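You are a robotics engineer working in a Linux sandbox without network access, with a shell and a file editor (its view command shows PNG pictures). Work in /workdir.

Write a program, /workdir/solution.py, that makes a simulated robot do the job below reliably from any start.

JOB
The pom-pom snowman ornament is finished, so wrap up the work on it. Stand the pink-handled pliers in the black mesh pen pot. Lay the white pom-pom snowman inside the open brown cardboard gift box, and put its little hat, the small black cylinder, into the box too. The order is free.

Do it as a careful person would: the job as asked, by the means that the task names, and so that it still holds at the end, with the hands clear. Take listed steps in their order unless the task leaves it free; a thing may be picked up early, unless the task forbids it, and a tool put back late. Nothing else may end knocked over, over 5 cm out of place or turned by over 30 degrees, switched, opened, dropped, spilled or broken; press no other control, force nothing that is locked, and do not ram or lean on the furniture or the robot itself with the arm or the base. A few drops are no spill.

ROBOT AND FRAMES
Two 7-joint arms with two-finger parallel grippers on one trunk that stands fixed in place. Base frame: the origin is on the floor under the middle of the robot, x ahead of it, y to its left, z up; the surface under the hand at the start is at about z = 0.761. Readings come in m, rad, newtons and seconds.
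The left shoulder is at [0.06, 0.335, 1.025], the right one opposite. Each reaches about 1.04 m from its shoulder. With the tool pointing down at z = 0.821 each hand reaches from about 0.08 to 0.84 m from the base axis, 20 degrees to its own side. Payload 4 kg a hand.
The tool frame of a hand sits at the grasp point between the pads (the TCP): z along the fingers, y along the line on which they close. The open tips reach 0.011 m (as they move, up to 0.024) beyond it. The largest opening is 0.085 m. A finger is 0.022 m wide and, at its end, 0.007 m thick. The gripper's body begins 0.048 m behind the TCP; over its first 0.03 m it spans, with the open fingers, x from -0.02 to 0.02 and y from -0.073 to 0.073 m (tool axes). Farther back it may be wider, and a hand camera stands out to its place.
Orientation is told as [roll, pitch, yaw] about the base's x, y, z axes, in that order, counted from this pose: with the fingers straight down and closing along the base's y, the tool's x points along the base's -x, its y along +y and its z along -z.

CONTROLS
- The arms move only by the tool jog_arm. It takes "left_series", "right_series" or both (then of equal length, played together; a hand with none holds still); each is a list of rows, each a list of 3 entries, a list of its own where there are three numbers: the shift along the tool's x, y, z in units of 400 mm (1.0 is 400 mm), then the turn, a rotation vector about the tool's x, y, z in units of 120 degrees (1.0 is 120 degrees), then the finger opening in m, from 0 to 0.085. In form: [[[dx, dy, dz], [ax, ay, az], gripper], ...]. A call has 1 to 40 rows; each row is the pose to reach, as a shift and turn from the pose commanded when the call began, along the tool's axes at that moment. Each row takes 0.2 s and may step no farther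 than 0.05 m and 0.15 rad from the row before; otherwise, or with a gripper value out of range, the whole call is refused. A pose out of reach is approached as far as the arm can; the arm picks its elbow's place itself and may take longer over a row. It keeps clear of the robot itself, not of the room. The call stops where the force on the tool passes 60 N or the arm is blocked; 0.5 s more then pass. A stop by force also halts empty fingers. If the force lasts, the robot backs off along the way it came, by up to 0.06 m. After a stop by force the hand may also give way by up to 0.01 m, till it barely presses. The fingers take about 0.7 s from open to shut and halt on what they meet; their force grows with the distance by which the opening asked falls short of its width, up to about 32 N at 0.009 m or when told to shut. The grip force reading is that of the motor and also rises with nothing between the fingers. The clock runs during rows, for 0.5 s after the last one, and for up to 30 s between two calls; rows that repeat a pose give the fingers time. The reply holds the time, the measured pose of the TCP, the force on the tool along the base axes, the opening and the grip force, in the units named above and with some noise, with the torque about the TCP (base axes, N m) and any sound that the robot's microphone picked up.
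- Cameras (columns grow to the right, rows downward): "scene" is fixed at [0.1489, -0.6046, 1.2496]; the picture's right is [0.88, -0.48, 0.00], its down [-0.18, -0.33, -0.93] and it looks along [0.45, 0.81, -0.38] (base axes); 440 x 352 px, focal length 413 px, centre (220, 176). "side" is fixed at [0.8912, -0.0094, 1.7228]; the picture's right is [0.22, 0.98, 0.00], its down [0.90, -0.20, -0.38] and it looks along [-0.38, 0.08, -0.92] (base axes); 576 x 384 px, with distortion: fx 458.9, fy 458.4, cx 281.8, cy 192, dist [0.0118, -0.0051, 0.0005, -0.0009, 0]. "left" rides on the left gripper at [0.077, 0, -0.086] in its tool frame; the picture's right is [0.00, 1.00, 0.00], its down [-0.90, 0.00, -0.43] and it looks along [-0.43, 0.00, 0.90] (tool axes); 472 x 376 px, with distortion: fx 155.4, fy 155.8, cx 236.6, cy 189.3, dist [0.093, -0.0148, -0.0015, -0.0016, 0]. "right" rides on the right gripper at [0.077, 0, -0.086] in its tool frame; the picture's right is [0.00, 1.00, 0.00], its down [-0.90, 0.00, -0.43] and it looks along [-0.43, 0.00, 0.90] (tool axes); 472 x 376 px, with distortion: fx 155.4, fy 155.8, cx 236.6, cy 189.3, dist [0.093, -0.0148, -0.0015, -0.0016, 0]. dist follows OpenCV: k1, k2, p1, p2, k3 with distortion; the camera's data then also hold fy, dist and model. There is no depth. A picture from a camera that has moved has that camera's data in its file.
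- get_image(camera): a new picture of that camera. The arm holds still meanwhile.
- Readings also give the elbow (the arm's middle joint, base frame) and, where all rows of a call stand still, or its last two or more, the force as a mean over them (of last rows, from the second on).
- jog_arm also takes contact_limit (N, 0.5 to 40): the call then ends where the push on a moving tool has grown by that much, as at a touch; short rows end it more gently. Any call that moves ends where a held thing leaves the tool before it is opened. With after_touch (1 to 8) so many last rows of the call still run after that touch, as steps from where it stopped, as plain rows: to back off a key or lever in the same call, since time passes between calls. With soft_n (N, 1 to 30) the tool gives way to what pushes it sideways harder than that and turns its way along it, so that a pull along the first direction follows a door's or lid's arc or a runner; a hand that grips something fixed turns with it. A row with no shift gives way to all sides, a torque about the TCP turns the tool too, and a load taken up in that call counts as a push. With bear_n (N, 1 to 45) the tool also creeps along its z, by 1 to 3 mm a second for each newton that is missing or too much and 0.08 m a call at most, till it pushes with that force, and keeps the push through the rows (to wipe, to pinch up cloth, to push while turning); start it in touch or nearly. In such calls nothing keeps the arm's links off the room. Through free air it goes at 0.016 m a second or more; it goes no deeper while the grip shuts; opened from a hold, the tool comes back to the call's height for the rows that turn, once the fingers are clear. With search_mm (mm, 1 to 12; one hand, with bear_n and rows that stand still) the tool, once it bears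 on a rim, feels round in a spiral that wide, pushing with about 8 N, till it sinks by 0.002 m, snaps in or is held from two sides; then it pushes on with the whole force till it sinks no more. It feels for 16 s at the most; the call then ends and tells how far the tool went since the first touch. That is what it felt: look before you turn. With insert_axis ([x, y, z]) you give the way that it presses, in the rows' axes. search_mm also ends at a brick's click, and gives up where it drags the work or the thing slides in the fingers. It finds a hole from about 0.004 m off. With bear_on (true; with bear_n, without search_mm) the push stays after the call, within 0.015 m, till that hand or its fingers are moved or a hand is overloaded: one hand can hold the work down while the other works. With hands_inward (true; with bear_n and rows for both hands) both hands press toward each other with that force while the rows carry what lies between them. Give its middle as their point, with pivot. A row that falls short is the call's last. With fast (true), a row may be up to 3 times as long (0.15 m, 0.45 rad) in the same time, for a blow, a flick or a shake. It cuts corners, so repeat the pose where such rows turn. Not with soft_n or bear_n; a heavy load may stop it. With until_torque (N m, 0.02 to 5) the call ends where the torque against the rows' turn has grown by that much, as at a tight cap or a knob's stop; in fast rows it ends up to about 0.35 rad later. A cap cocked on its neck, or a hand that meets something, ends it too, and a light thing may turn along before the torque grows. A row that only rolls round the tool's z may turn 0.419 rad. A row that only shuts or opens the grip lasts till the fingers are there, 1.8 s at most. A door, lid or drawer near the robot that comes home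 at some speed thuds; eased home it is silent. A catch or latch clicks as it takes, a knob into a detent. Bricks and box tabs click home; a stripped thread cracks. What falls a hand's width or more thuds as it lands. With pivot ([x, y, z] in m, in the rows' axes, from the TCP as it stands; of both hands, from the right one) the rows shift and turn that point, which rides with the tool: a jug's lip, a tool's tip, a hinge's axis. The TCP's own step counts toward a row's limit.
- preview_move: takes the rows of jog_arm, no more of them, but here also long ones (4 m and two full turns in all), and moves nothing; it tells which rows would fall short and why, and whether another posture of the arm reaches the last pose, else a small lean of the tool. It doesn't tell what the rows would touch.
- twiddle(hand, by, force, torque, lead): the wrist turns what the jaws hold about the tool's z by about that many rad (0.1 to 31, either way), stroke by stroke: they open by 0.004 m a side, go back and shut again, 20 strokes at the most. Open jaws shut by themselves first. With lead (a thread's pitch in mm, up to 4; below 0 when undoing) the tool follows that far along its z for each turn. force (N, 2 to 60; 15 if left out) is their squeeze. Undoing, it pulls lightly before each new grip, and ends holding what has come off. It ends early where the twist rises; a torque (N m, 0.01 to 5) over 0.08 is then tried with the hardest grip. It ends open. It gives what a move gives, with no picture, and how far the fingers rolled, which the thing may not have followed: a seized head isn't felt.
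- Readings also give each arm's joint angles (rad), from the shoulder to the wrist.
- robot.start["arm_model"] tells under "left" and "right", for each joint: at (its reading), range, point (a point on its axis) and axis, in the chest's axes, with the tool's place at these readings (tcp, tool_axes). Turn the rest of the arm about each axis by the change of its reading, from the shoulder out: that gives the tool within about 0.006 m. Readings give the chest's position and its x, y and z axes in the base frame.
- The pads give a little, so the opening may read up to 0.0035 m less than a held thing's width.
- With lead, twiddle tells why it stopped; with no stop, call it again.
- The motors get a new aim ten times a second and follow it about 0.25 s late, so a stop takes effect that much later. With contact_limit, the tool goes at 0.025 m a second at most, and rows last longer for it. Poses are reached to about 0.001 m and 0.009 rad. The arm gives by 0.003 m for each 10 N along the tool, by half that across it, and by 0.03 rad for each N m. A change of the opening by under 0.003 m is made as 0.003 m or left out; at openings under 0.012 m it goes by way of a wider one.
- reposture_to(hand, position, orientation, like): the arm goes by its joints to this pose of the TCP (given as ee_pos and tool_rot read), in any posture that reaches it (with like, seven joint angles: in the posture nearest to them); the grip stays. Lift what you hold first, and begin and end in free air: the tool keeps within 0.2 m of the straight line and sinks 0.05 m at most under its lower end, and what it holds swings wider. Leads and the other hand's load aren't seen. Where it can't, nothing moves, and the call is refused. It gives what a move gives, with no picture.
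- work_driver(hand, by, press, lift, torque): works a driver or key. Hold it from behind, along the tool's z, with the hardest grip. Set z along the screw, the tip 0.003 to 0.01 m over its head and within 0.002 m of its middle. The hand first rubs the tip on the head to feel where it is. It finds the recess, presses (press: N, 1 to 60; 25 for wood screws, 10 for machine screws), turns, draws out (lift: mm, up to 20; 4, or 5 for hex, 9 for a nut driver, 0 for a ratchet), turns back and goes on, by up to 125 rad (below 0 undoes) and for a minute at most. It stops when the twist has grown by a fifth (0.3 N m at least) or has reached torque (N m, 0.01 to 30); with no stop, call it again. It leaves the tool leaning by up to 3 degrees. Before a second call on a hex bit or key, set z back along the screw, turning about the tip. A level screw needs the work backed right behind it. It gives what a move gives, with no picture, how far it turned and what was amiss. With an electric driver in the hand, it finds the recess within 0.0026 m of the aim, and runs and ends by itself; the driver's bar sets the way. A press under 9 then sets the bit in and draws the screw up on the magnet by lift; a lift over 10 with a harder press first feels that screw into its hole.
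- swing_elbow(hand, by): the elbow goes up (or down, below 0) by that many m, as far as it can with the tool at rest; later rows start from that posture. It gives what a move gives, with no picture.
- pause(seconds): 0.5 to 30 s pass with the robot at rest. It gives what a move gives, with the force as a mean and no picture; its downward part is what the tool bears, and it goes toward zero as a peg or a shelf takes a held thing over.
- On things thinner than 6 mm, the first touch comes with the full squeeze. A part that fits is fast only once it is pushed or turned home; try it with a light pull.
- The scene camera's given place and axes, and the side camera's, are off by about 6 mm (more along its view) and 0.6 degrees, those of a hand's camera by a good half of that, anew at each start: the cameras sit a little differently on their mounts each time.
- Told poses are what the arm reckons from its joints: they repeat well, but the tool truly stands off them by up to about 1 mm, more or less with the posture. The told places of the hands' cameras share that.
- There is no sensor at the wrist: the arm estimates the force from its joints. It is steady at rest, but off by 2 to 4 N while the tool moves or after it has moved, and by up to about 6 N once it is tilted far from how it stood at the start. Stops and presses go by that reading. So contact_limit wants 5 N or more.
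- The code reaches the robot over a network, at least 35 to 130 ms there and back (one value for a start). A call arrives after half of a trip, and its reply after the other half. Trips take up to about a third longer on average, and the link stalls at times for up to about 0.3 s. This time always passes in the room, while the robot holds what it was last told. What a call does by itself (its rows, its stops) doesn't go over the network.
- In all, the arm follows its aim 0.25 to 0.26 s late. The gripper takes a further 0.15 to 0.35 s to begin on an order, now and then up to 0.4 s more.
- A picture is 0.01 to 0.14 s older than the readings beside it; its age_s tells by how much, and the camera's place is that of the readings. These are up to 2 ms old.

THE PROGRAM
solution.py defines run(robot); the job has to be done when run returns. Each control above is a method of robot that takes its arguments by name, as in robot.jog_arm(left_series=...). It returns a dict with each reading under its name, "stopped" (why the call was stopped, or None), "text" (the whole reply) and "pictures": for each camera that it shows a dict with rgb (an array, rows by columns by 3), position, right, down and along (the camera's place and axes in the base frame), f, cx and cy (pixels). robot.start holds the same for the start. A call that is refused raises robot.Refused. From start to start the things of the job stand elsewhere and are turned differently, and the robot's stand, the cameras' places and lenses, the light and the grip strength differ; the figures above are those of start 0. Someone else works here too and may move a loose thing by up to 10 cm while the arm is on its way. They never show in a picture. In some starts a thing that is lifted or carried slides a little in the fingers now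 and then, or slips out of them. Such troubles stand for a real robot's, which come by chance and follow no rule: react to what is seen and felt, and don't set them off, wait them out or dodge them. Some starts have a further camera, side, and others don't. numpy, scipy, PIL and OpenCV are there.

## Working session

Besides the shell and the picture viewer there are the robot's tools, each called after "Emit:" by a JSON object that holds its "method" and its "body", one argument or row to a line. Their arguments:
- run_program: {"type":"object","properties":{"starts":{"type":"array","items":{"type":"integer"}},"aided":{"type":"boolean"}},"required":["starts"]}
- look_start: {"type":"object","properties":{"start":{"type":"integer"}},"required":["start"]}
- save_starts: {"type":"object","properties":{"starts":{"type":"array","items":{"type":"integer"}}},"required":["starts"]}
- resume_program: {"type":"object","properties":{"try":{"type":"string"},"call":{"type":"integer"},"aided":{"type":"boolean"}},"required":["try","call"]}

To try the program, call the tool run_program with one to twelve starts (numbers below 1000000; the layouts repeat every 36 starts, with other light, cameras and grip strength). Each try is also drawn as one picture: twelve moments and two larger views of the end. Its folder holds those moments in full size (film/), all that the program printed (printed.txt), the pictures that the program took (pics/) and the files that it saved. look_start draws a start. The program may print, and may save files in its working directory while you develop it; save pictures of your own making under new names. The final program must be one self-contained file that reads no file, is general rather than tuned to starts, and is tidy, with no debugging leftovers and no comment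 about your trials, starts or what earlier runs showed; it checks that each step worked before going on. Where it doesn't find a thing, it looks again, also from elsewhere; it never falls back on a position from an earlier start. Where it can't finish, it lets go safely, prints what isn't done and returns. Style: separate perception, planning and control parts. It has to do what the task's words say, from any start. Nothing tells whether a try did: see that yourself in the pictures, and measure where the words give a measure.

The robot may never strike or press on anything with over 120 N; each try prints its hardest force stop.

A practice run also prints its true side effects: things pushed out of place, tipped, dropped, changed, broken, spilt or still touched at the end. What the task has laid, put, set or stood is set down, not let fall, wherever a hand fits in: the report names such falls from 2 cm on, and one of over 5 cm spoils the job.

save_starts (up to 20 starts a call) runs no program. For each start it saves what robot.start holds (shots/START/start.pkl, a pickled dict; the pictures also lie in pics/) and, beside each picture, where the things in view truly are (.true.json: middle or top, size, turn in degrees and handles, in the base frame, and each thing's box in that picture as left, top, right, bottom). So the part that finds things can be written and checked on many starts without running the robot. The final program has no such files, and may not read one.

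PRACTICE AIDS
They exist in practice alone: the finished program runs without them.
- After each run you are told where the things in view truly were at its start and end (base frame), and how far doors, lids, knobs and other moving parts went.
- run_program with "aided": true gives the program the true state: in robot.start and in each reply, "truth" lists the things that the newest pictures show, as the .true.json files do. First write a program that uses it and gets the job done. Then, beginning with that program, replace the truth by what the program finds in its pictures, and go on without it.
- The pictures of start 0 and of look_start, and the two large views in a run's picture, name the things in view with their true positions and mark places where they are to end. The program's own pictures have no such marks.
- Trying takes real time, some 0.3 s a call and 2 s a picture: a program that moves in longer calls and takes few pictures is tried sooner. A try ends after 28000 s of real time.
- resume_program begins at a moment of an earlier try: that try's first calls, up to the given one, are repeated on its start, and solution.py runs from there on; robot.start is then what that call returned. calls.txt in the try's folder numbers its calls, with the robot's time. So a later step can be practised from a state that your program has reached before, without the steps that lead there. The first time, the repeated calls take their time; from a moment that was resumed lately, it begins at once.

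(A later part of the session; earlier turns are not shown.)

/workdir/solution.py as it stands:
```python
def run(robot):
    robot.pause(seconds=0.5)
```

```bash
cd /workdir && ls && wc -l src/*.py && cat build.sh && cat src/00_head.py src/10_geometry.py src/20_views.py
```

```text
__pycache__
build.sh
calls.log
dev
pics
runs
shots
solution.py
src
start0
view
   18 src/00_head.py
  246 src/10_geometry.py
  191 src/20_views.py
   91 src/21_calibration.py
  259 src/22_fit.py
  256 src/23_scene.py
  331 src/30_planning.py
  135 src/40_control.py
  278 src/50_job.py
 1805 total
#!/bin/sh
cd /workdir; if [ "$1" = dev ]; then cat src/*.py dev/hooks.py > solution.py; else cat src/*.py > solution.py; fi; python -m py_compile solution.py && wc -l solution.py
"""Wrap up the snowman ornament: hat and snowman into the gift box, pliers into the pen pot.

Parts: geometry (frames, shapes, kinematics), perception (pictures to poses),
planning (poses to grasps and set-downs), control (motions) and the job itself.
All poses are 4 x 4 matrices in the base frame, lengths in m, angles in rad.
"""
import copy
import functools
import itertools
from dataclasses import dataclass, replace

import cv2
import numpy as np
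from scipy import optimize
from scipy.spatial.transform import Rotation

cv2.setNumThreads(1)

# ======================================================================================
# Geometry
# ======================================================================================

TABLE_Z = 0.761
SAFE_Z = TABLE_Z + 0.120    # over everything that stands on the table
FULL_OPENING = 0.085
SIDES = {"left": 1, "right": -1}
UP = np.array([0.0, 0.0, 1.0])
DEG = np.pi / 180

BOX_SIZE = np.array([0.125, 0.085, 0.070])      # frame: middle of the underside, x lengthwise
BOX_WALL, BOX_FLOOR = 0.003, 0.004
POT_RADIUS, POT_HEIGHT, POT_FLOOR = 0.040, 0.098, 0.004     # frame: middle of the underside
HAT_RADIUS, HAT_HEIGHT = 0.0125, 0.022          # frame: its middle
BALL_CENTRES = np.array([[0, 0, 0], [0.046, 0, -0.005]])    # snowman: body, head
BALL_RADII = np.array([0.026, 0.021])
FLUFF = 0.003                                   # loose yarn around each ball
NOSE = np.array([0.044, -0.004, 0.019])
HANDLE_RADIUS = 0.005                           # pliers' frame: tip of the jaws, handles along -x
HANDLE_LINE = np.array([[-0.050, 0.0065], [-0.0685, 0.014], [-0.0885, 0.0204], [-0.1085, 0.0224],
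                        [-0.1285, 0.0202], [-0.149, 0.016]])
PLIERS_PIVOT = np.array([-0.0225, 0.0, 0.0])


def frame(position=(0, 0, 0), rotation=np.eye(3)):
    """A pose, or a stack of poses."""
    pose = np.zeros(np.broadcast_shapes(np.shape(position)[:-1], rotation.shape[:-2]) + (4, 4))
    pose[..., :3, :3], pose[..., :3, 3], pose[..., 3, 3] = rotation, position, 1
    return pose


def carry(pose, points):
    """Points of a frame, expressed in its parent; pose may be a stack of poses."""
    moved = np.asarray(points) @ np.swapaxes(pose[..., :3, :3], -1, -2)
    return moved + (pose[:3, 3] if pose.ndim == 2 else pose[:, None, :3, 3])


def shifted(pose, shift):
    return frame(pose[..., :3, 3] + shift, pose[..., :3, :3])


def raised(pose, rise):
    return shifted(pose, np.multiply.outer(rise, UP))


def lowest(pose, points):
    """The height of the lowest of some points of a frame."""
    return (pose[..., 2, :3] @ points.T).min(axis=-1) + pose[..., 2, 3]


def turn(vector):
    return Rotation.from_rotvec(vector).as_matrix()


def yaw_pitch_roll(yaw, pitch, roll):
    return Rotation.from_euler("ZYX", np.stack(np.broadcast_arrays(yaw, pitch, roll), axis=-1)).as_matrix()


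def turn_vector(rotation):
    return Rotation.from_matrix(rotation).as_rotvec()


def level(angle):
    """The horizontal unit vector with this heading."""
    return np.stack([np.cos(angle), np.sin(angle), np.zeros_like(angle)], axis=-1)


def heading(vector):
    return np.arctan2(vector[..., 1], vector[..., 0])


def dot(a, b):
    return np.sum(a * b, axis=-1)


def wrap(angle):
    return (angle + np.pi) % (2 * np.pi) - np.pi


def lean(angle, toward):
    """The turn that swings a downward axis by an angle toward a heading."""
    return turn(angle * level(toward - np.pi / 2))


def hand_down(camera_heading, pitch=0.0, roll=0.0):
    """Tool axes with the fingers down and the camera on the side of a heading; pitch swings them to that side."""
    return yaw_pitch_roll(camera_heading, -pitch, np.pi + roll)


def gap_between(a, b):
    """Distance and angle between two poses."""
    return (np.linalg.norm(a[:3, 3] - b[:3, 3]),
            np.linalg.norm(turn_vector(a[:3, :3].T @ b[:3, :3])))


def combinations(*choices):
    return np.array(list(itertools.product(*choices)), float)


def cuboid(xs, ys, zs):
    return combinations(xs, ys, zs)


def circle(radius, z=0.0, count=24):
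    angles = np.linspace(0, 2 * np.pi, count, endpoint=False)
    return np.c_[radius * np.cos(angles), radius * np.sin(angles), np.full(count, z)]


def cylinder(radius, bottom, top, count=24):
    return np.r_[circle(radius, bottom, count), circle(radius, top, count)]


def sphere(radius, count=120):
    z = np.linspace(-1, 1, count)
    angles = np.arange(count) * np.pi * (3 - np.sqrt(5))
    return radius * np.c_[np.sqrt(1 - z * z) * np.cos(angles), np.sqrt(1 - z * z) * np.sin(angles), z]


def tip_reach(opening):
    """How far the fingertips stand beyond the TCP; they move on an arc."""
    return np.sqrt(0.0575 ** 2 - (opening / 2 - 0.0055) ** 2) - 0.033


def finger_sections(opening):
    """The links of one finger and half of the palm: (half width in x, outline in tool y, z)."""
    pad = np.array([opening / 2, tip_reach(opening)])
    elbow, crank = pad + [0.026, -0.051], np.array([0.062, pad[1] - 0.098])
    knuckle, root = pad + [0.008, -0.044], np.array([0.013, -0.077])
    across = np.array([0.006, 0.0])
    return [
        (0.011, pad + [[0, 0], [0.008, 0], [0.0145, -0.012], [0.0145, -0.040], [0, -0.040]]),
        (0.0135, pad + [[0, -0.040], [0.0145, -0.039], [0.027, -0.043], [0.032, -0.051], [0, -0.051]]),
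        (0.0135, np.array([elbow - across, elbow + across, crank + across, crank - across])),
        (0.0195, np.array([knuckle + [0, 0.005], knuckle + across, root + across, root - across,
                           knuckle - across])),
        (0.020, np.array([[0, -0.048], [0.024, -0.048], [0.042, -0.080], [0, -0.080]])),
    ]


def gripper_parts(opening):
    """Convex parts of fingers and palm in the tool frame."""
    return [np.array([[x, side * y, z] for x in (-half, half) for y, z in outline])
            for side in (1, -1) for half, outline in finger_sections(opening)]


WRIST_PARTS = [cylinder(0.043, -0.140, -0.080, 12), cylinder(0.047, -0.350, -0.140, 12),
               cuboid((0.035, 0.105), (-0.025, 0.025), (-0.125, -0.075))]


@functools.cache
def hand_points(opening, spacing=0.005):
    """Points on the outside of the whole hand in the tool frame."""
    points = []
    for half, outline in finger_sections(opening):
        for a, b in zip(outline, np.roll(outline, -1, axis=0)):
            count = int(np.ceil(np.linalg.norm(b - a) / spacing))
            for y, z in np.linspace(a, b, count, endpoint=False):
                points.append(cuboid((-half, 0, half), (-y, y), (z,)))
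    points += [circle(0.040 if z > -0.14 else 0.047, z, 12) for z in np.arange(-0.09, -0.36, -0.03)]
    points.append(cuboid(np.linspace(0.06, 0.105, 4), (-0.025, 0, 0.025), (-0.125, -0.075)))
    return np.concatenate(points)


class Kinematics:
    """One arm's joints, from the model that the robot tells at the start."""

    STRETCH = 0.728     # farthest comfortable distance from the shoulder to the wrist

    def __init__(self, start, side):
        model = start["arm_model"][side]
        chest = frame(start["chest position"], np.array(start["chest axes"]).T)
        self.rest, self.limits = np.array(model["at"]), np.array(model["range"])
        self.points = carry(chest, model["point"])
        self.axes = np.array(model["axis"]) @ chest[:3, :3].T
        self.axes /= np.linalg.norm(self.axes, axis=1, keepdims=True)
        tool_axes = Rotation.from_matrix(np.array(model["tool_axes"]).T).as_matrix()
        self.tool = chest @ frame(model["tcp"], tool_axes)
        self.shoulder = self.points[1]
        self.hand_length = (self.tool[:3, 3] - self.points[5]) @ self.tool[:3, 2]
        self.upper_arm, self.forearm = np.linalg.norm(np.diff(self.points[1::2], axis=0), axis=1)
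        self.spin = self.axes[0, 2]

    def chain(self, joints):
        """The tool pose, and each joint's point and axis."""
        rotation, shift = np.eye(3), np.zeros(3)
        points, axes = np.empty((7, 3)), np.empty((7, 3))
        for i, step in enumerate(turn(self.axes * (joints - self.rest)[:, None])):
            points[i], axes[i] = rotation @ self.points[i] + shift, rotation @ self.axes[i]
            rotation = rotation @ step
            shift = points[i] - rotation @ self.points[i]
        return frame(shift, rotation) @ self.tool, points, axes

    def wrist(self, poses):
        """The wrist's place as seen from the shoulder."""
        return poses[..., :3, 3] - self.hand_length * poses[..., :3, 2] - self.shoulder

    def stretch(self, poses):
        return np.linalg.norm(self.wrist(poses), axis=-1)

    def within_reach(self, pose):
        """The pose, drawn in level toward the shoulder as far as the arm needs."""
        wrist = self.wrist(pose)
        excess = np.hypot(*wrist[:2]) - np.sqrt(max(self.STRETCH ** 2 - wrist[2] ** 2, 0))
        return shifted(pose, -max(excess, 0) * level(heading(wrist)))

    def wrist_angles(self, poses):
        """The last three joints' angles when the elbow stands straight over the line from shoulder to wrist."""
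        wrist = self.wrist(poses)
        stretch = np.linalg.norm(wrist, axis=-1, keepdims=True)
        dip = np.arccos(np.clip((self.forearm ** 2 + stretch ** 2 - self.upper_arm ** 2)
                                / (2 * self.forearm * stretch), -1, 1))
        normal = level(heading(wrist) + np.pi / 2)
        forearm = (np.cos(dip) * wrist + np.sin(dip) * np.cross(normal, wrist)) / stretch
        hinge = np.cross(forearm, poses[..., :3, 2])
        hinge *= np.where(dot(hinge, normal) < 0, -1, 1)[..., None] / np.linalg.norm(hinge, axis=-1, keepdims=True)
        return (np.arctan2(dot(np.cross(normal, hinge), forearm), dot(normal, hinge)),
                np.arctan2(dot(np.cross(forearm, poses[..., :3, 2]), hinge), dot(forearm, poses[..., :3, 2])),
                np.arctan2(dot(poses[..., :3, 0], hinge), -dot(poses[..., :3, 1], hinge)))

    def solve(self, pose):
        """Joint angles with the elbow up that put the tool at a pose, or None."""
        if self.stretch(pose) > self.STRETCH + 0.004:
            return None
        wrist = self.wrist(pose)
        bend = 2 * np.arccos(min(np.linalg.norm(wrist) / (self.upper_arm + self.forearm), 0.99))
        slope = np.arctan2(np.hypot(wrist[0], wrist[1]), wrist[2]) - 0.43 * bend
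        twist, flex, roll = self.wrist_angles(pose)
        joints = np.array([self.spin * heading(wrist), slope, 0, bend, -self.spin * twist, flex, self.spin * roll])
        for _ in range(60):
            tool, points, axes = self.chain(joints)
            error = np.r_[pose[:3, 3] - tool[:3, 3], 0.3 * turn_vector(pose[:3, :3] @ tool[:3, :3].T)]
            if np.linalg.norm(error) < 5e-4:
                return joints if abs(joints[2]) < 0.5 else None
            jacobian = np.r_[np.cross(axes, tool[:3, 3] - points).T, 0.3 * axes.T]
            step = jacobian.T @ np.linalg.solve(jacobian @ jacobian.T + 1e-4 * np.eye(6), error)
            joints = np.clip(joints + step * min(1, 0.3 / np.abs(step).max()),
                             self.limits[:, 0] + 0.08, self.limits[:, 1] - 0.08)
        return None


def tool_pose(readings, side):
    rotation = Rotation.from_euler("xyz", readings[side + "_tool_rot"]).as_matrix()
    return frame(readings[side + "_ee_pos"], rotation @ hand_down(np.pi))


# ======================================================================================
# Perception
# ======================================================================================

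def ramp(values, zero, one):
    """0 at one threshold, 1 at the other, linear between."""
    return np.clip((values - zero) / (one - zero), 0, 1).astype(np.float32)


def blur(image, sigma):
    return cv2.GaussianBlur(image, (0, 0), sigma)


def disc(radius):
    reach = int(np.ceil(radius))
    steps = np.arange(-reach, reach + 1)
    return (np.hypot(*np.meshgrid(steps, steps)) <= radius + 0.01).astype(np.uint8)


class Grid:
    """Square cells over a part of the table; rows run along x, columns along y."""

    def __init__(self, low, high, cell):
        self.low, self.cell = np.array(low[:2], float), cell
        xs, ys = (np.arange(a, b, cell) for a, b in zip(self.low, high))
        self.xy = np.stack(np.meshgrid(xs, ys, indexing="ij"), axis=-1)
        self.shape = self.xy.shape[:2]

    @classmethod
    def around(cls, centre, reach, cell):
        return cls(centre[:2] - reach, centre[:2] + reach, cell)

    def plane(self, z):
        return np.dstack([self.xy, np.full(self.shape, z)])

    def index(self, points):
        cells = np.rint((points[..., :2] - self.low) / self.cell).astype(int)
        return tuple(np.clip(cells[..., k], 0, self.shape[k] - 1) for k in (0, 1))


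class View:
    """An undistorted picture, its camera's place, and what each pixel looks like."""

    def __init__(self, name, picture, mounts, robot_parts, tints):
        self.name, self.mounts = name, mounts
        axes = np.array([picture["right"], picture["down"], picture["along"]]).T
        self.told_pose = frame(picture["position"], Rotation.from_matrix(axes).as_matrix())
        self.focal = np.array([picture["f"], picture.get("fy", picture["f"])])
        self.centre = np.array([picture["cx"], picture["cy"]]) - 0.5
        lens = np.array([[self.focal[0], 0, self.centre[0]], [0, self.focal[1], self.centre[1]], [0, 0, 1]])
        self.shape = picture["rgb"].shape[:2]
        source = cv2.initUndistortRectifyMap(lens, np.array(picture.get("dist", np.zeros(5)), float), None,
                                             lens, self.shape[::-1], cv2.CV_32FC1)
        rgb = cv2.remap(np.float32(picture["rgb"]), *source, cv2.INTER_LINEAR, None, cv2.BORDER_REPLICATE)
        framed = cv2.remap(np.ones(self.shape, np.uint8), *source, cv2.INTER_NEAREST) > 0
        margin = disc(5 if name in SIDES else 7)
        self.clear = framed & ~cv2.dilate(self.mask(robot_parts), margin).astype(bool)
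        cues = colour_cues(rgb, paper_colour(self, rgb, tints))
        self.light = np.float16(cues.pop("light"))
        self._cues = {name: np.uint8(np.rint(255 * cue)) for name, cue in cues.items()}

    def cue(self, *names):
        """From 0 to 1: how much each pixel looks like any of some materials."""
        return functools.reduce(np.maximum, (self._cues[name] for name in names), np.uint8(0)) / np.float32(255)

    def through(self, opening):
        """The same view, cut down to what shows through an opening."""
        view = copy.copy(self)
        view.clear = self.clear & (self.mask([opening]) > 0)
        return view

    @property
    def pose(self):
        return self.told_pose @ self.mounts[self.name]

    def project(self, points):
        """Pixels of points; those behind the camera land far outside the picture."""
        pose = self.pose
        local = (points - pose[:3, 3]) @ pose[:3, :3]
        return np.clip(local[..., :2] / np.maximum(local[..., 2:], 0.005) * self.focal, -2e4, 2e4) + self.centre

    def rays(self, pixels):
        """Directions of pixels in the camera's frame."""
        flat = (pixels - self.centre) / self.focal
        return np.concatenate([flat, np.ones(flat.shape[:-1] + (1,))], axis=-1)

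    def depth(self, points):
        return (points - self.pose[:3, 3]) @ self.pose[:3, 2]

    def scale(self, point):
        """Pixels to the metre at a point."""
        return self.focal[0] / max(self.depth(point), 0.05)

    def sample(self, image, points):
        """The image's values at a table of points, 0 outside the picture."""
        return cv2.remap(np.float32(image), np.float32(self.project(points)), None, cv2.INTER_LINEAR)

    def mask(self, parts):
        """The pixels covered by convex parts."""
        mask = np.zeros(self.shape, np.uint8)
        for part in parts:
            if self.depth(part).max() > 0.02:
                outline = cv2.convexHull(np.float32(self.project(part)))
                cv2.fillConvexPoly(mask, np.int32(np.rint(outline * 16)), 1, shift=4)
        return mask


def distinct(views, apart):
    """The first of the views from each viewpoint."""
    chosen = []
    for view in views:
        if all(np.linalg.norm(view.told_pose[:3, 3] - other.told_pose[:3, 3]) > apart for other in chosen):
            chosen.append(view)
    return chosen


def best_views(views, place, count, apart):
    """The views that show a place best, from viewpoints that lie apart."""
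    around = place + circle(0.04, count=8)[None]
    merits = {view: view.sample(view.clear, around).mean() * min(view.scale(place), 1000) for view in views}
    return distinct(sorted((view for view in reversed(views) if merits[view] > 0), key=merits.get, reverse=True),
                    apart)[:count]


def robot_parts(readings, models, camera):
    """Convex parts of both arms, as far as they can hide something from this camera."""
    parts = []
    for side, model in models.items():
        tool = tool_pose(readings, side)
        hand = gripper_parts(min(readings[side + "_grip_width"], FULL_OPENING))
        parts += [carry(tool, part) for part in hand + ([] if camera == side else WRIST_PARTS)]
        if camera != side:
            joints = model.chain(np.array(readings[side + "_joint angles"]))[1][1::2]
            parts += [np.r_[a + sphere(0.075, 30), b + sphere(0.075, 30)] for a, b in zip(joints, joints[1:])]
    return parts


WORK_AREA = (0.15, -0.50), (1.15, 0.95)


def paper_colour(view, rgb, tints):
    """The colour of the paper that covers the table; tints collects what this camera made of it."""
    plane = Grid((0.30, -0.30), (0.95, 0.80), 0.008).plane(TABLE_Z)
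    colours = view.sample(blur(rgb, 1.0), plane)[view.sample(view.clear, plane) > 0.99] + 1
    colours = colours[colours.max(axis=1) < 1.5 * colours.min(axis=1)]
    brightness, tint = 180.0, np.ones(3)
    if len(colours) > 50:
        colours = colours[colours.mean(axis=1) >= 0.6 * np.percentile(colours.mean(axis=1), 90)]
        brightness = np.median(colours.mean(axis=1))
        tint = np.median(colours / colours.mean(axis=1, keepdims=True), axis=0)
        if brightness * tint.max() < 240:
            tints.append(tint)
    return np.float32(brightness * (np.median(tints, axis=0) if tints else tint))


def colour_cues(rgb, paper):
    """Maps from 0 to 1 that tell how much each pixel looks like each material."""
    logs = np.log((rgb + 6) / (paper + 6))
    light = logs.mean(axis=2)
    smooth = blur(logs, 0.7)
    warm, yellow = smooth[..., 0] - smooth[..., 1], smooth[..., 1] - smooth[..., 2]
    hue = yellow / np.maximum(warm, 0.1)
    tint = blur(warm + yellow, 0.8)
    grey = ramp(np.hypot(warm, yellow), 0.40, 0.22)
    white, cool = grey * ramp(blur(light, 2.0), -1.1, -0.8), ramp(tint, -0.015, -0.045)
    dark = ramp(light, -0.25, -0.65) * grey
    lines = ramp(blur(cv2.morphologyEx(light, cv2.MORPH_BLACKHAT, disc(7)), 0.8), 0.12, 0.45) * grey
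    fine = blur(light, 0.6)
    speckle = np.minimum(blur(cv2.morphologyEx(fine, cv2.MORPH_TOPHAT, disc(3.5)), 2.0),
                         blur(cv2.morphologyEx(fine, cv2.MORPH_BLACKHAT, disc(3.5)), 2.0))
    cues = dict(
        light=light,
        brown=(np.minimum(ramp(yellow, 0.08, 0.22), ramp(warm, 0.03, 0.11))
               * ramp(hue, 0.6, 0.85) * ramp(warm, 0.70, 0.55)),
        pink=ramp(warm, 0.15, 0.50) * ramp(hue, -0.15, -0.35),
        red=ramp(warm, 0.35, 0.70) * ramp(np.abs(hue), 0.40, 0.25),
        orange=ramp(warm, 0.30, 0.55) * ramp(hue, 0.25, 0.45) * ramp(light, -0.9, -0.7),
        black=ramp(light, -0.55, -1.00) * grey,
        mesh=np.maximum(dark, lines),
        wire=np.maximum(lines, dark - cv2.erode(dark, disc(3))),
        woolly=white * cool * ramp(speckle, 0.004, 0.012),
        fluffy=white * np.maximum(cool * ramp(speckle, 0.008, 0.022),
                                  ramp(tint, 0.15, 0.08) * ramp(speckle, 0.035, 0.060)),
        gaudy=ramp(tint, 0.05, 0.10),
        glare=ramp(blur(rgb.max(axis=2), 1.5), 225, 245),
    )
    coloured = ramp(np.hypot(warm, yellow), 0.12, 0.25)
    cues["clutter"] = np.maximum(coloured, cues["black"]) * np.where(warm > 0.1, ramp(hue, -0.3, -0.1), 1)
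    cues["pale"] = 1 - np.maximum(cues["brown"], cues["black"])
    cues["bare"] = (1 - coloured) * ramp(light, -0.8, -0.5)
    return cues
```

```bash
cd /workdir && cat src/40_control.py
```

```text
# ======================================================================================
# Control
# ======================================================================================

class Setback(Exception):
    """A step did not go as planned; the scene has to be looked at anew."""


class DeadEnd(Setback):
    """The same step cannot simply be tried again."""


class Rig:
    """The robot, its two arms and its latest readings."""

    def __init__(self, robot):
        self.robot, self.readings = robot, robot.start
        self.arms = {side: Arm(self, side) for side in SIDES}
        self.fixed_cameras = [name for name in robot.start["pictures"] if name not in SIDES]

    def call(self, control, **arguments):
        try:
            reply = getattr(self.robot, control)(**arguments)
        except self.robot.Refused as refusal:
            raise Setback(f"{control} was refused ({refusal})") from refusal
        if "left_ee_pos" in reply:
            self.readings = reply
        return reply

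    def picture(self, camera):
        return self.call("get_image", camera=camera)["pictures"][camera]


class Arm:
    """Motions of one arm and its gripper."""

    ROWS_A_CALL = 40
    TOUCH_FORCE = 6.0
    HOLD_FORCE = 0.8

    def __init__(self, rig, side):
        self.rig, self.side = rig, side
        self.model = Kinematics(rig.readings, side)
        self.opening = FULL_OPENING

    def read(self, name):
        return self.rig.readings[f"{self.side}_{name}"]

    @property
    def pose(self):
        return tool_pose(self.rig.readings, self.side)

    def _series(self, path):
        inverse = np.linalg.inv(self.pose)
        steps = [inverse @ pose for pose in path]
        return {self.side + "_series": [
            [(step[:3, 3] / 0.4).tolist(), (turn_vector(step[:3, :3]) / (120 * DEG)).tolist(),
             float(self.opening)] for step in steps]}

    def _follow(self, path, **options):
        """Runs along closely spaced poses; tells why it stopped early, if it did."""
        while path:
            here = self.pose
            leg = list(itertools.takewhile(lambda pose: gap_between(here, pose)[1] < 3.0,
                                           path[:self.ROWS_A_CALL]))
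            if not leg:
                return "the hand is far from its path"
            stopped = self.rig.call("jog_arm", **self._series(leg), **options)["stopped"]
            if stopped:
                return stopped
            path = path[len(leg):]
        return None

    def _line(self, goal, step):
        start = self.pose
        distance, angle = gap_between(start, goal)
        swing = turn_vector(start[:3, :3].T @ goal[:3, :3])
        count = int(max(1, np.ceil(distance / step), np.ceil(angle / (3 * step))))
        return [frame(start[:3, 3] + t * (goal[:3, 3] - start[:3, 3]), start[:3, :3] @ turn(t * swing))
                for t in np.arange(1, count + 1) / count]

    def _arc(self, goal, joints, outline, step):
        """The way on which all joints turn evenly, with hand and load kept from sagging."""
        start, now = self.pose, np.array(self.read("joint angles"))
        shares = np.linspace(0, 1, 201)
        poses = [self.model.chain(now + t * (joints - now))[0] for t in shares]
        first, last = start[:3, 3] - poses[0][:3, 3], goal[:3, 3] - poses[-1][:3, 3]
        floor = min(lowest(start, outline), lowest(goal, outline))
        poses = [over(self.model, shifted(pose, first + t * (last - first)), outline, floor)
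                 for t, pose in zip(shares, poses)]
        gaps = np.array([gap_between(a, b) for a, b in zip(poses, poses[1:])])
        progress = np.cumsum(np.maximum(gaps[:, 0] / step, gaps[:, 1] / (3 * step)))
        marks = np.linspace(0, progress[-1], int(np.ceil(progress[-1])) + 1)[1:-1]
        return [poses[i] for i in np.searchsorted(progress, marks) + 1] + [goal]

    def near(self, goal, distance=0.006, angle=2 * DEG):
        off, turned = gap_between(self.pose, goal)
        return off < distance and turned < angle

    def move(self, goal, step=0.03):
        """A straight move through free air."""
        stopped = self._follow(self._line(goal, step))
        if stopped or not self.near(goal):
            raise Setback(f"the {self.side} hand did not get through ({stopped or 'out of reach'})")

    def feel(self, goal):
        """A slow straight move that ends at a touch; tells how far short of the goal it ended."""
        self._follow(self._line(goal, 0.02), contact_limit=self.TOUCH_FORCE)
        return gap_between(self.pose, goal)[0]

    def travel(self, goal, outline, step=0.04):
        """A long move through free air, to the arm's usual posture for the goal."""
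        joints = self.model.solve(goal)
        if joints is None:
            raise Setback(f"the {self.side} arm cannot reach its goal")
        stopped = self._follow(self._arc(goal, joints, outline, step))
        if stopped or not self.near(goal):
            raise Setback(f"the {self.side} hand did not get through ({stopped or 'out of reach'})")

    def grip(self, opening):
        self.opening = opening
        self._follow([self.pose])

    def is_empty(self):
        """Whether nothing is between the fingers; if they feel nothing, they close further to make sure."""
        if not self.holds():
            self.grip(self.opening / 2)
        return not self.holds()

    def holds(self, widths=(0, FULL_OPENING)):
        """Whether the fingers press on something about this wide."""
        return self.read("grasp_force") > self.HOLD_FORCE and widths[0] < self.read("grip_width") < widths[1]
```

```bash
cd /workdir && cat src/50_job.py
```

```text
# ======================================================================================
# The job
# ======================================================================================

class Job:
    """Stows the things one after the other, checks each step, and begins it anew after a setback."""

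    ATTEMPTS = 9
    MIDDLE = np.array([0.65, 0.10, TABLE_Z])    # of the part of the table that the arms reach

    def __init__(self, robot):
        self.rig = Rig(robot)
        self.scene = Scene(robot.start["pictures"], {side: arm.model for side, arm in self.rig.arms.items()})
        self.scene.add(robot.start["pictures"], robot.start)
        self.arm = None         # the arm at work
        self.parked = set()
        self.grasp = None       # how the load was taken
        self.origin = None      # the tool pose at which it was taken

    # ---- moving about ----

    @property
    def centre(self):
        return self.scene.poses["box"][:3, 3] if "box" in self.scene.poses else self.MIDDLE

    def outline(self, arm):
        """Points of a hand and its load in the tool frame."""
        points, load = hand_points(arm.opening, 0.012), self.scene.load
        if load and load.side == arm.side:
            points = np.r_[points, carry(load.in_hand, KINDS[load.name].points)]
        return points

    def over(self, tool, height=SAFE_Z):
        return over(self.arm.model, tool, self.outline(self.arm), height)

    def rise(self):
        """Lifts the hand at work straight up, clear of everything."""
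        goal = self.over(self.arm.pose)
        if goal[2, 3] > self.arm.pose[2, 3] + 0.004:
            self.arm.move(goal, step=0.02)

    def travel(self, goal):
        self.rise()
        self.arm.travel(goal, self.outline(self.arm))

    def use(self, side):
        """Puts one arm to work and parks the other."""
        for other in set(SIDES) - {side} - self.parked:
            self.arm = self.rig.arms[other]
            self.travel(park_pose(self.arm.model, self.centre))
            self.parked.add(other)
        self.arm = self.rig.arms[side]
        self.parked.discard(side)

    # ---- looking ----

    def look(self, everywhere=False):
        """Looks with the hand at work, and with the fixed cameras too; gives the things that have moved."""
        cameras = [self.arm.side] + (self.rig.fixed_cameras if everywhere else [])
        views = self.scene.add({camera: self.rig.picture(camera) for camera in cameras}, self.rig.readings)
        return self.scene.review(views)

    def check(self, name=None, everywhere=False):
        """Looks whether a thing is still in its place, and feels whether the load is still in the hand."""
        if name in self.look(everywhere):
            raise Setback(f"the {name} is no longer where it was")
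        load = self.scene.load
        if load and not self.arm.holds(self.grasp.grip.widths):
            raise Setback(f"the fingers no longer hold the {load.name} as they did")

    def sides_near(self, place, distance=0.85):
        distances = {side: np.linalg.norm((place - arm.model.shoulder)[:2]) for side, arm in self.rig.arms.items()}
        return [side for side in SIDES if distances[side] <= max(distance, min(distances.values()))]

    def look_from(self, side, viewpoint, everywhere=False):
        """Takes a look from a viewpoint, or from as near to it as the hand gets."""
        try:
            self.use(side)
            self.travel(self.over(viewpoint))
        except Setback:
            if self.scene.load:
                raise
        self.look(everywhere)

    def survey(self):
        self.scene.search("box")
        for side in self.sides_near(self.centre):
            first, second = survey_poses(self.scene.models[side], self.centre)
            self.look_from(side, first)
            self.look_from(side, second, everywhere=True)
        for name in KINDS:
            self.scene.search(name)

    def viewpoints(self, name):
        """Ever more places from which to look for a thing, with the hand to use."""
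        last_place = self.scene.last_places.get(name, self.centre)
        for place in [last_place] + [self.MIDDLE + [0, y, 0] for y in (0.0, -0.3, 0.3, 0.6)]:
            near = self.sides_near(place, 0.75)
            side = self.arm.side if self.scene.load or self.arm.side in near else near[0]
            model = self.scene.models[side]
            close = list(close_viewpoints(model, place)) if place is last_place else []
            for viewpoint in close + survey_poses(model, place):
                yield side, viewpoint

    def locate(self, *names):
        """Makes sure that the poses of some things are known."""
        viewpoints = {name: self.viewpoints(name) for name in names}
        while missing := [name for name in names if name not in self.scene.poses and not self.scene.search(name)]:
            side, viewpoint = next(viewpoints[missing[0]], (None, None))
            if side is None:
                raise DeadEnd(f"the {missing[0]} was not found")
            self.look_from(side, viewpoint, everywhere=True)

    # ---- picking up ----

    def fetch(self, name):
        """Takes a thing in a way that suits its container; where there is none, it is moved to a better place."""
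        scene, container = self.scene, CONTAINERS[name]
        for other in set(KINDS) - set(scene.poses):
            scene.search(other)
        set_downs = SET_DOWNS[container](scene, name)
        if grasp := plan_grasp(scene, name, SIDES, set_downs):
            return self.pick(name, grasp, set_downs)
        set_downs = TableSetDowns(scene, name)
        if grasp := plan_grasp(scene, name, SIDES, set_downs):
            self.pick(name, grasp, set_downs)
            self.lay_down(set_downs.best(self.arm.model, self.grasp)[1])
            raise Setback("it lay badly and had to be moved first")
        raise DeadEnd(f"no way was found to take it to the {container}")

    def pick(self, name, grasp, set_downs):
        scene = self.scene
        self.use(grasp.side)
        arm = self.arm
        arm.opening = grasp.grip.ready
        self.travel(self.over(grasp.tool(scene.poses[name]), SAFE_Z + 0.04))
        self.check(name)
        if not scene.examine(name):
            raise Setback("what looked like it from afar is something else")
        grasp = plan_grasp(scene, name, [arm.side], set_downs)
        if grasp is None:
            raise Setback("seen from close by, the hand has no room to take it")
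        arm.opening = grasp.grip.ready

        def goal():
            return off_the_table(grasp.tool(scene.poses[name]), grasp.grip)

        self.travel(self.over(goal()))
        self.check(name)
        arm.move(raised(goal(), 0.06), step=0.02)
        self.check(name)
        arm.move(raised(goal(), 0.055))
        if arm.feel(goal()) > 0.005:
            raise Setback(f"the hand met something on its way down to the {name}")
        self.check(name)
        arm.grip(grasp.grip.shut)
        if not arm.holds(grasp.grip.widths):
            arm.grip(grasp.grip.ready)
            scene.forget(name)
            raise Setback(f"the fingers did not close on the {name}")
        self.grasp, self.origin = grasp, arm.pose
        scene.take(name, arm.side, grasp.in_hand)
        self.rise()
        self.check()

    # ---- setting down ----

    def choose_set_down(self):
        """The tool pose for letting go, in the container's frame."""
        load = self.scene.load
        container = CONTAINERS[load.name]
        if load.astray:
            raise Setback(f"the {load.name} does not show between the fingers")
        self.locate(container)
        grasp = Grasp(load.side, self.grasp.grip, load.in_hand)
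        tool = SET_DOWNS[container](self.scene, load.name).best(self.arm.model, grasp)[1]
        if tool is None:
            raise DeadEnd(f"no way was found to put the {load.name} into the {container}")
        return np.linalg.inv(self.scene.poses[container]) @ tool

    def place(self):
        scene, arm, name = self.scene, self.arm, self.scene.load.name
        container = CONTAINERS[name]
        spot = self.choose_set_down()

        def goal():
            return scene.poses[container] @ spot

        self.travel(lookout(arm.model, goal(), self.outline(arm)))
        self.check(container, everywhere=True)
        spot = self.choose_set_down()
        self.travel(self.over(goal()))
        self.check(container, everywhere=container == "pot")
        rim = carry(scene.poses[container], KINDS[container].points)[:, 2].max()
        entry = self.over(goal(), rim + 0.012)
        arm.move(entry, step=0.02)
        self.check(container)
        arm.move(self.over(goal(), rim + 0.010))
        if arm.feel(self.over(goal(), rim - 0.025)) > 0.005:
            raise Setback(f"the {name} met the rim of the {container}")
        self.check(container, everywhere=container == "pot")
        if arm.feel(goal()) > 0.012:
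            raise Setback(f"the {name} met something in the {container}")
        self.check(container, everywhere=container == "pot")
        self.let_go(self.grasp.grip.release)
        if container == "pot":
            arm.move(arm.pose @ frame(-0.10 * UP), step=0.015)
        self.rise()
        self.look(everywhere=True)

    def let_go(self, opening):
        self.arm.grip(opening)
        self.scene.part_with(self.arm.pose)

    def lay_down(self, tool):
        """Sets the load down on the table."""
        self.travel(self.over(tool))
        self.arm.move(raised(tool, 0.05), step=0.02)
        self.arm.feel(tool)
        self.let_go(self.grasp.grip.ready)
        self.rise()

    # ---- the whole ----

    def recover(self, give_back):
        """After a setback: gets the hand clear, and puts back a load that it is not sure of."""
        scene = self.scene
        if scene.load and self.arm.is_empty():
            scene.part_with(self.arm.pose)
        self.rise()
        self.look(everywhere=True)
        if scene.load and (give_back or scene.load.astray or not self.arm.holds(self.grasp.grip.widths)):
            self.lay_down(self.origin)
            self.look(everywhere=True)

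    def is_stowed(self, name):
        self.locate(CONTAINERS[name], name)
        return self.scene.is_stowed(name)

    def stow(self, name):
        """Gets one thing into its container; tells whether it is there."""
        setbacks = []
        while len(setbacks) < self.ATTEMPTS and sum(isinstance(setback, DeadEnd) for setback in setbacks) < 3:
            try:
                if setbacks:
                    self.recover(give_back=isinstance(setbacks[-1], DeadEnd))
                if not self.scene.load:
                    if self.is_stowed(name):
                        return True
                    self.fetch(name)
                self.place()
                if self.is_stowed(name):
                    return True
                raise Setback(f"it did not end up in the {CONTAINERS[name]}")
            except Setback as setback:
                print(f"Setback with the {name}: {setback}.")
                setbacks.append(setback)
        self.clear_hand()
        return False

    def clear_hand(self):
        """Leaves the hand empty and clear of everything."""
        for _ in range(3):
            try:
                return self.recover(give_back=True)
            except Setback as setback:
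                print(f"Setback while clearing the hand: {setback}.")

    def run(self):
        self.survey()
        stowed = [name for name in CONTAINERS if self.stow(name)]
        still_stowed = [name for name in stowed if self.stow(name)]
        for name, container in CONTAINERS.items():
            print(f"{'Done' if name in still_stowed else 'Not done'}: the {name} into the {container}.")


def run(robot):
    Job(robot).run()
```

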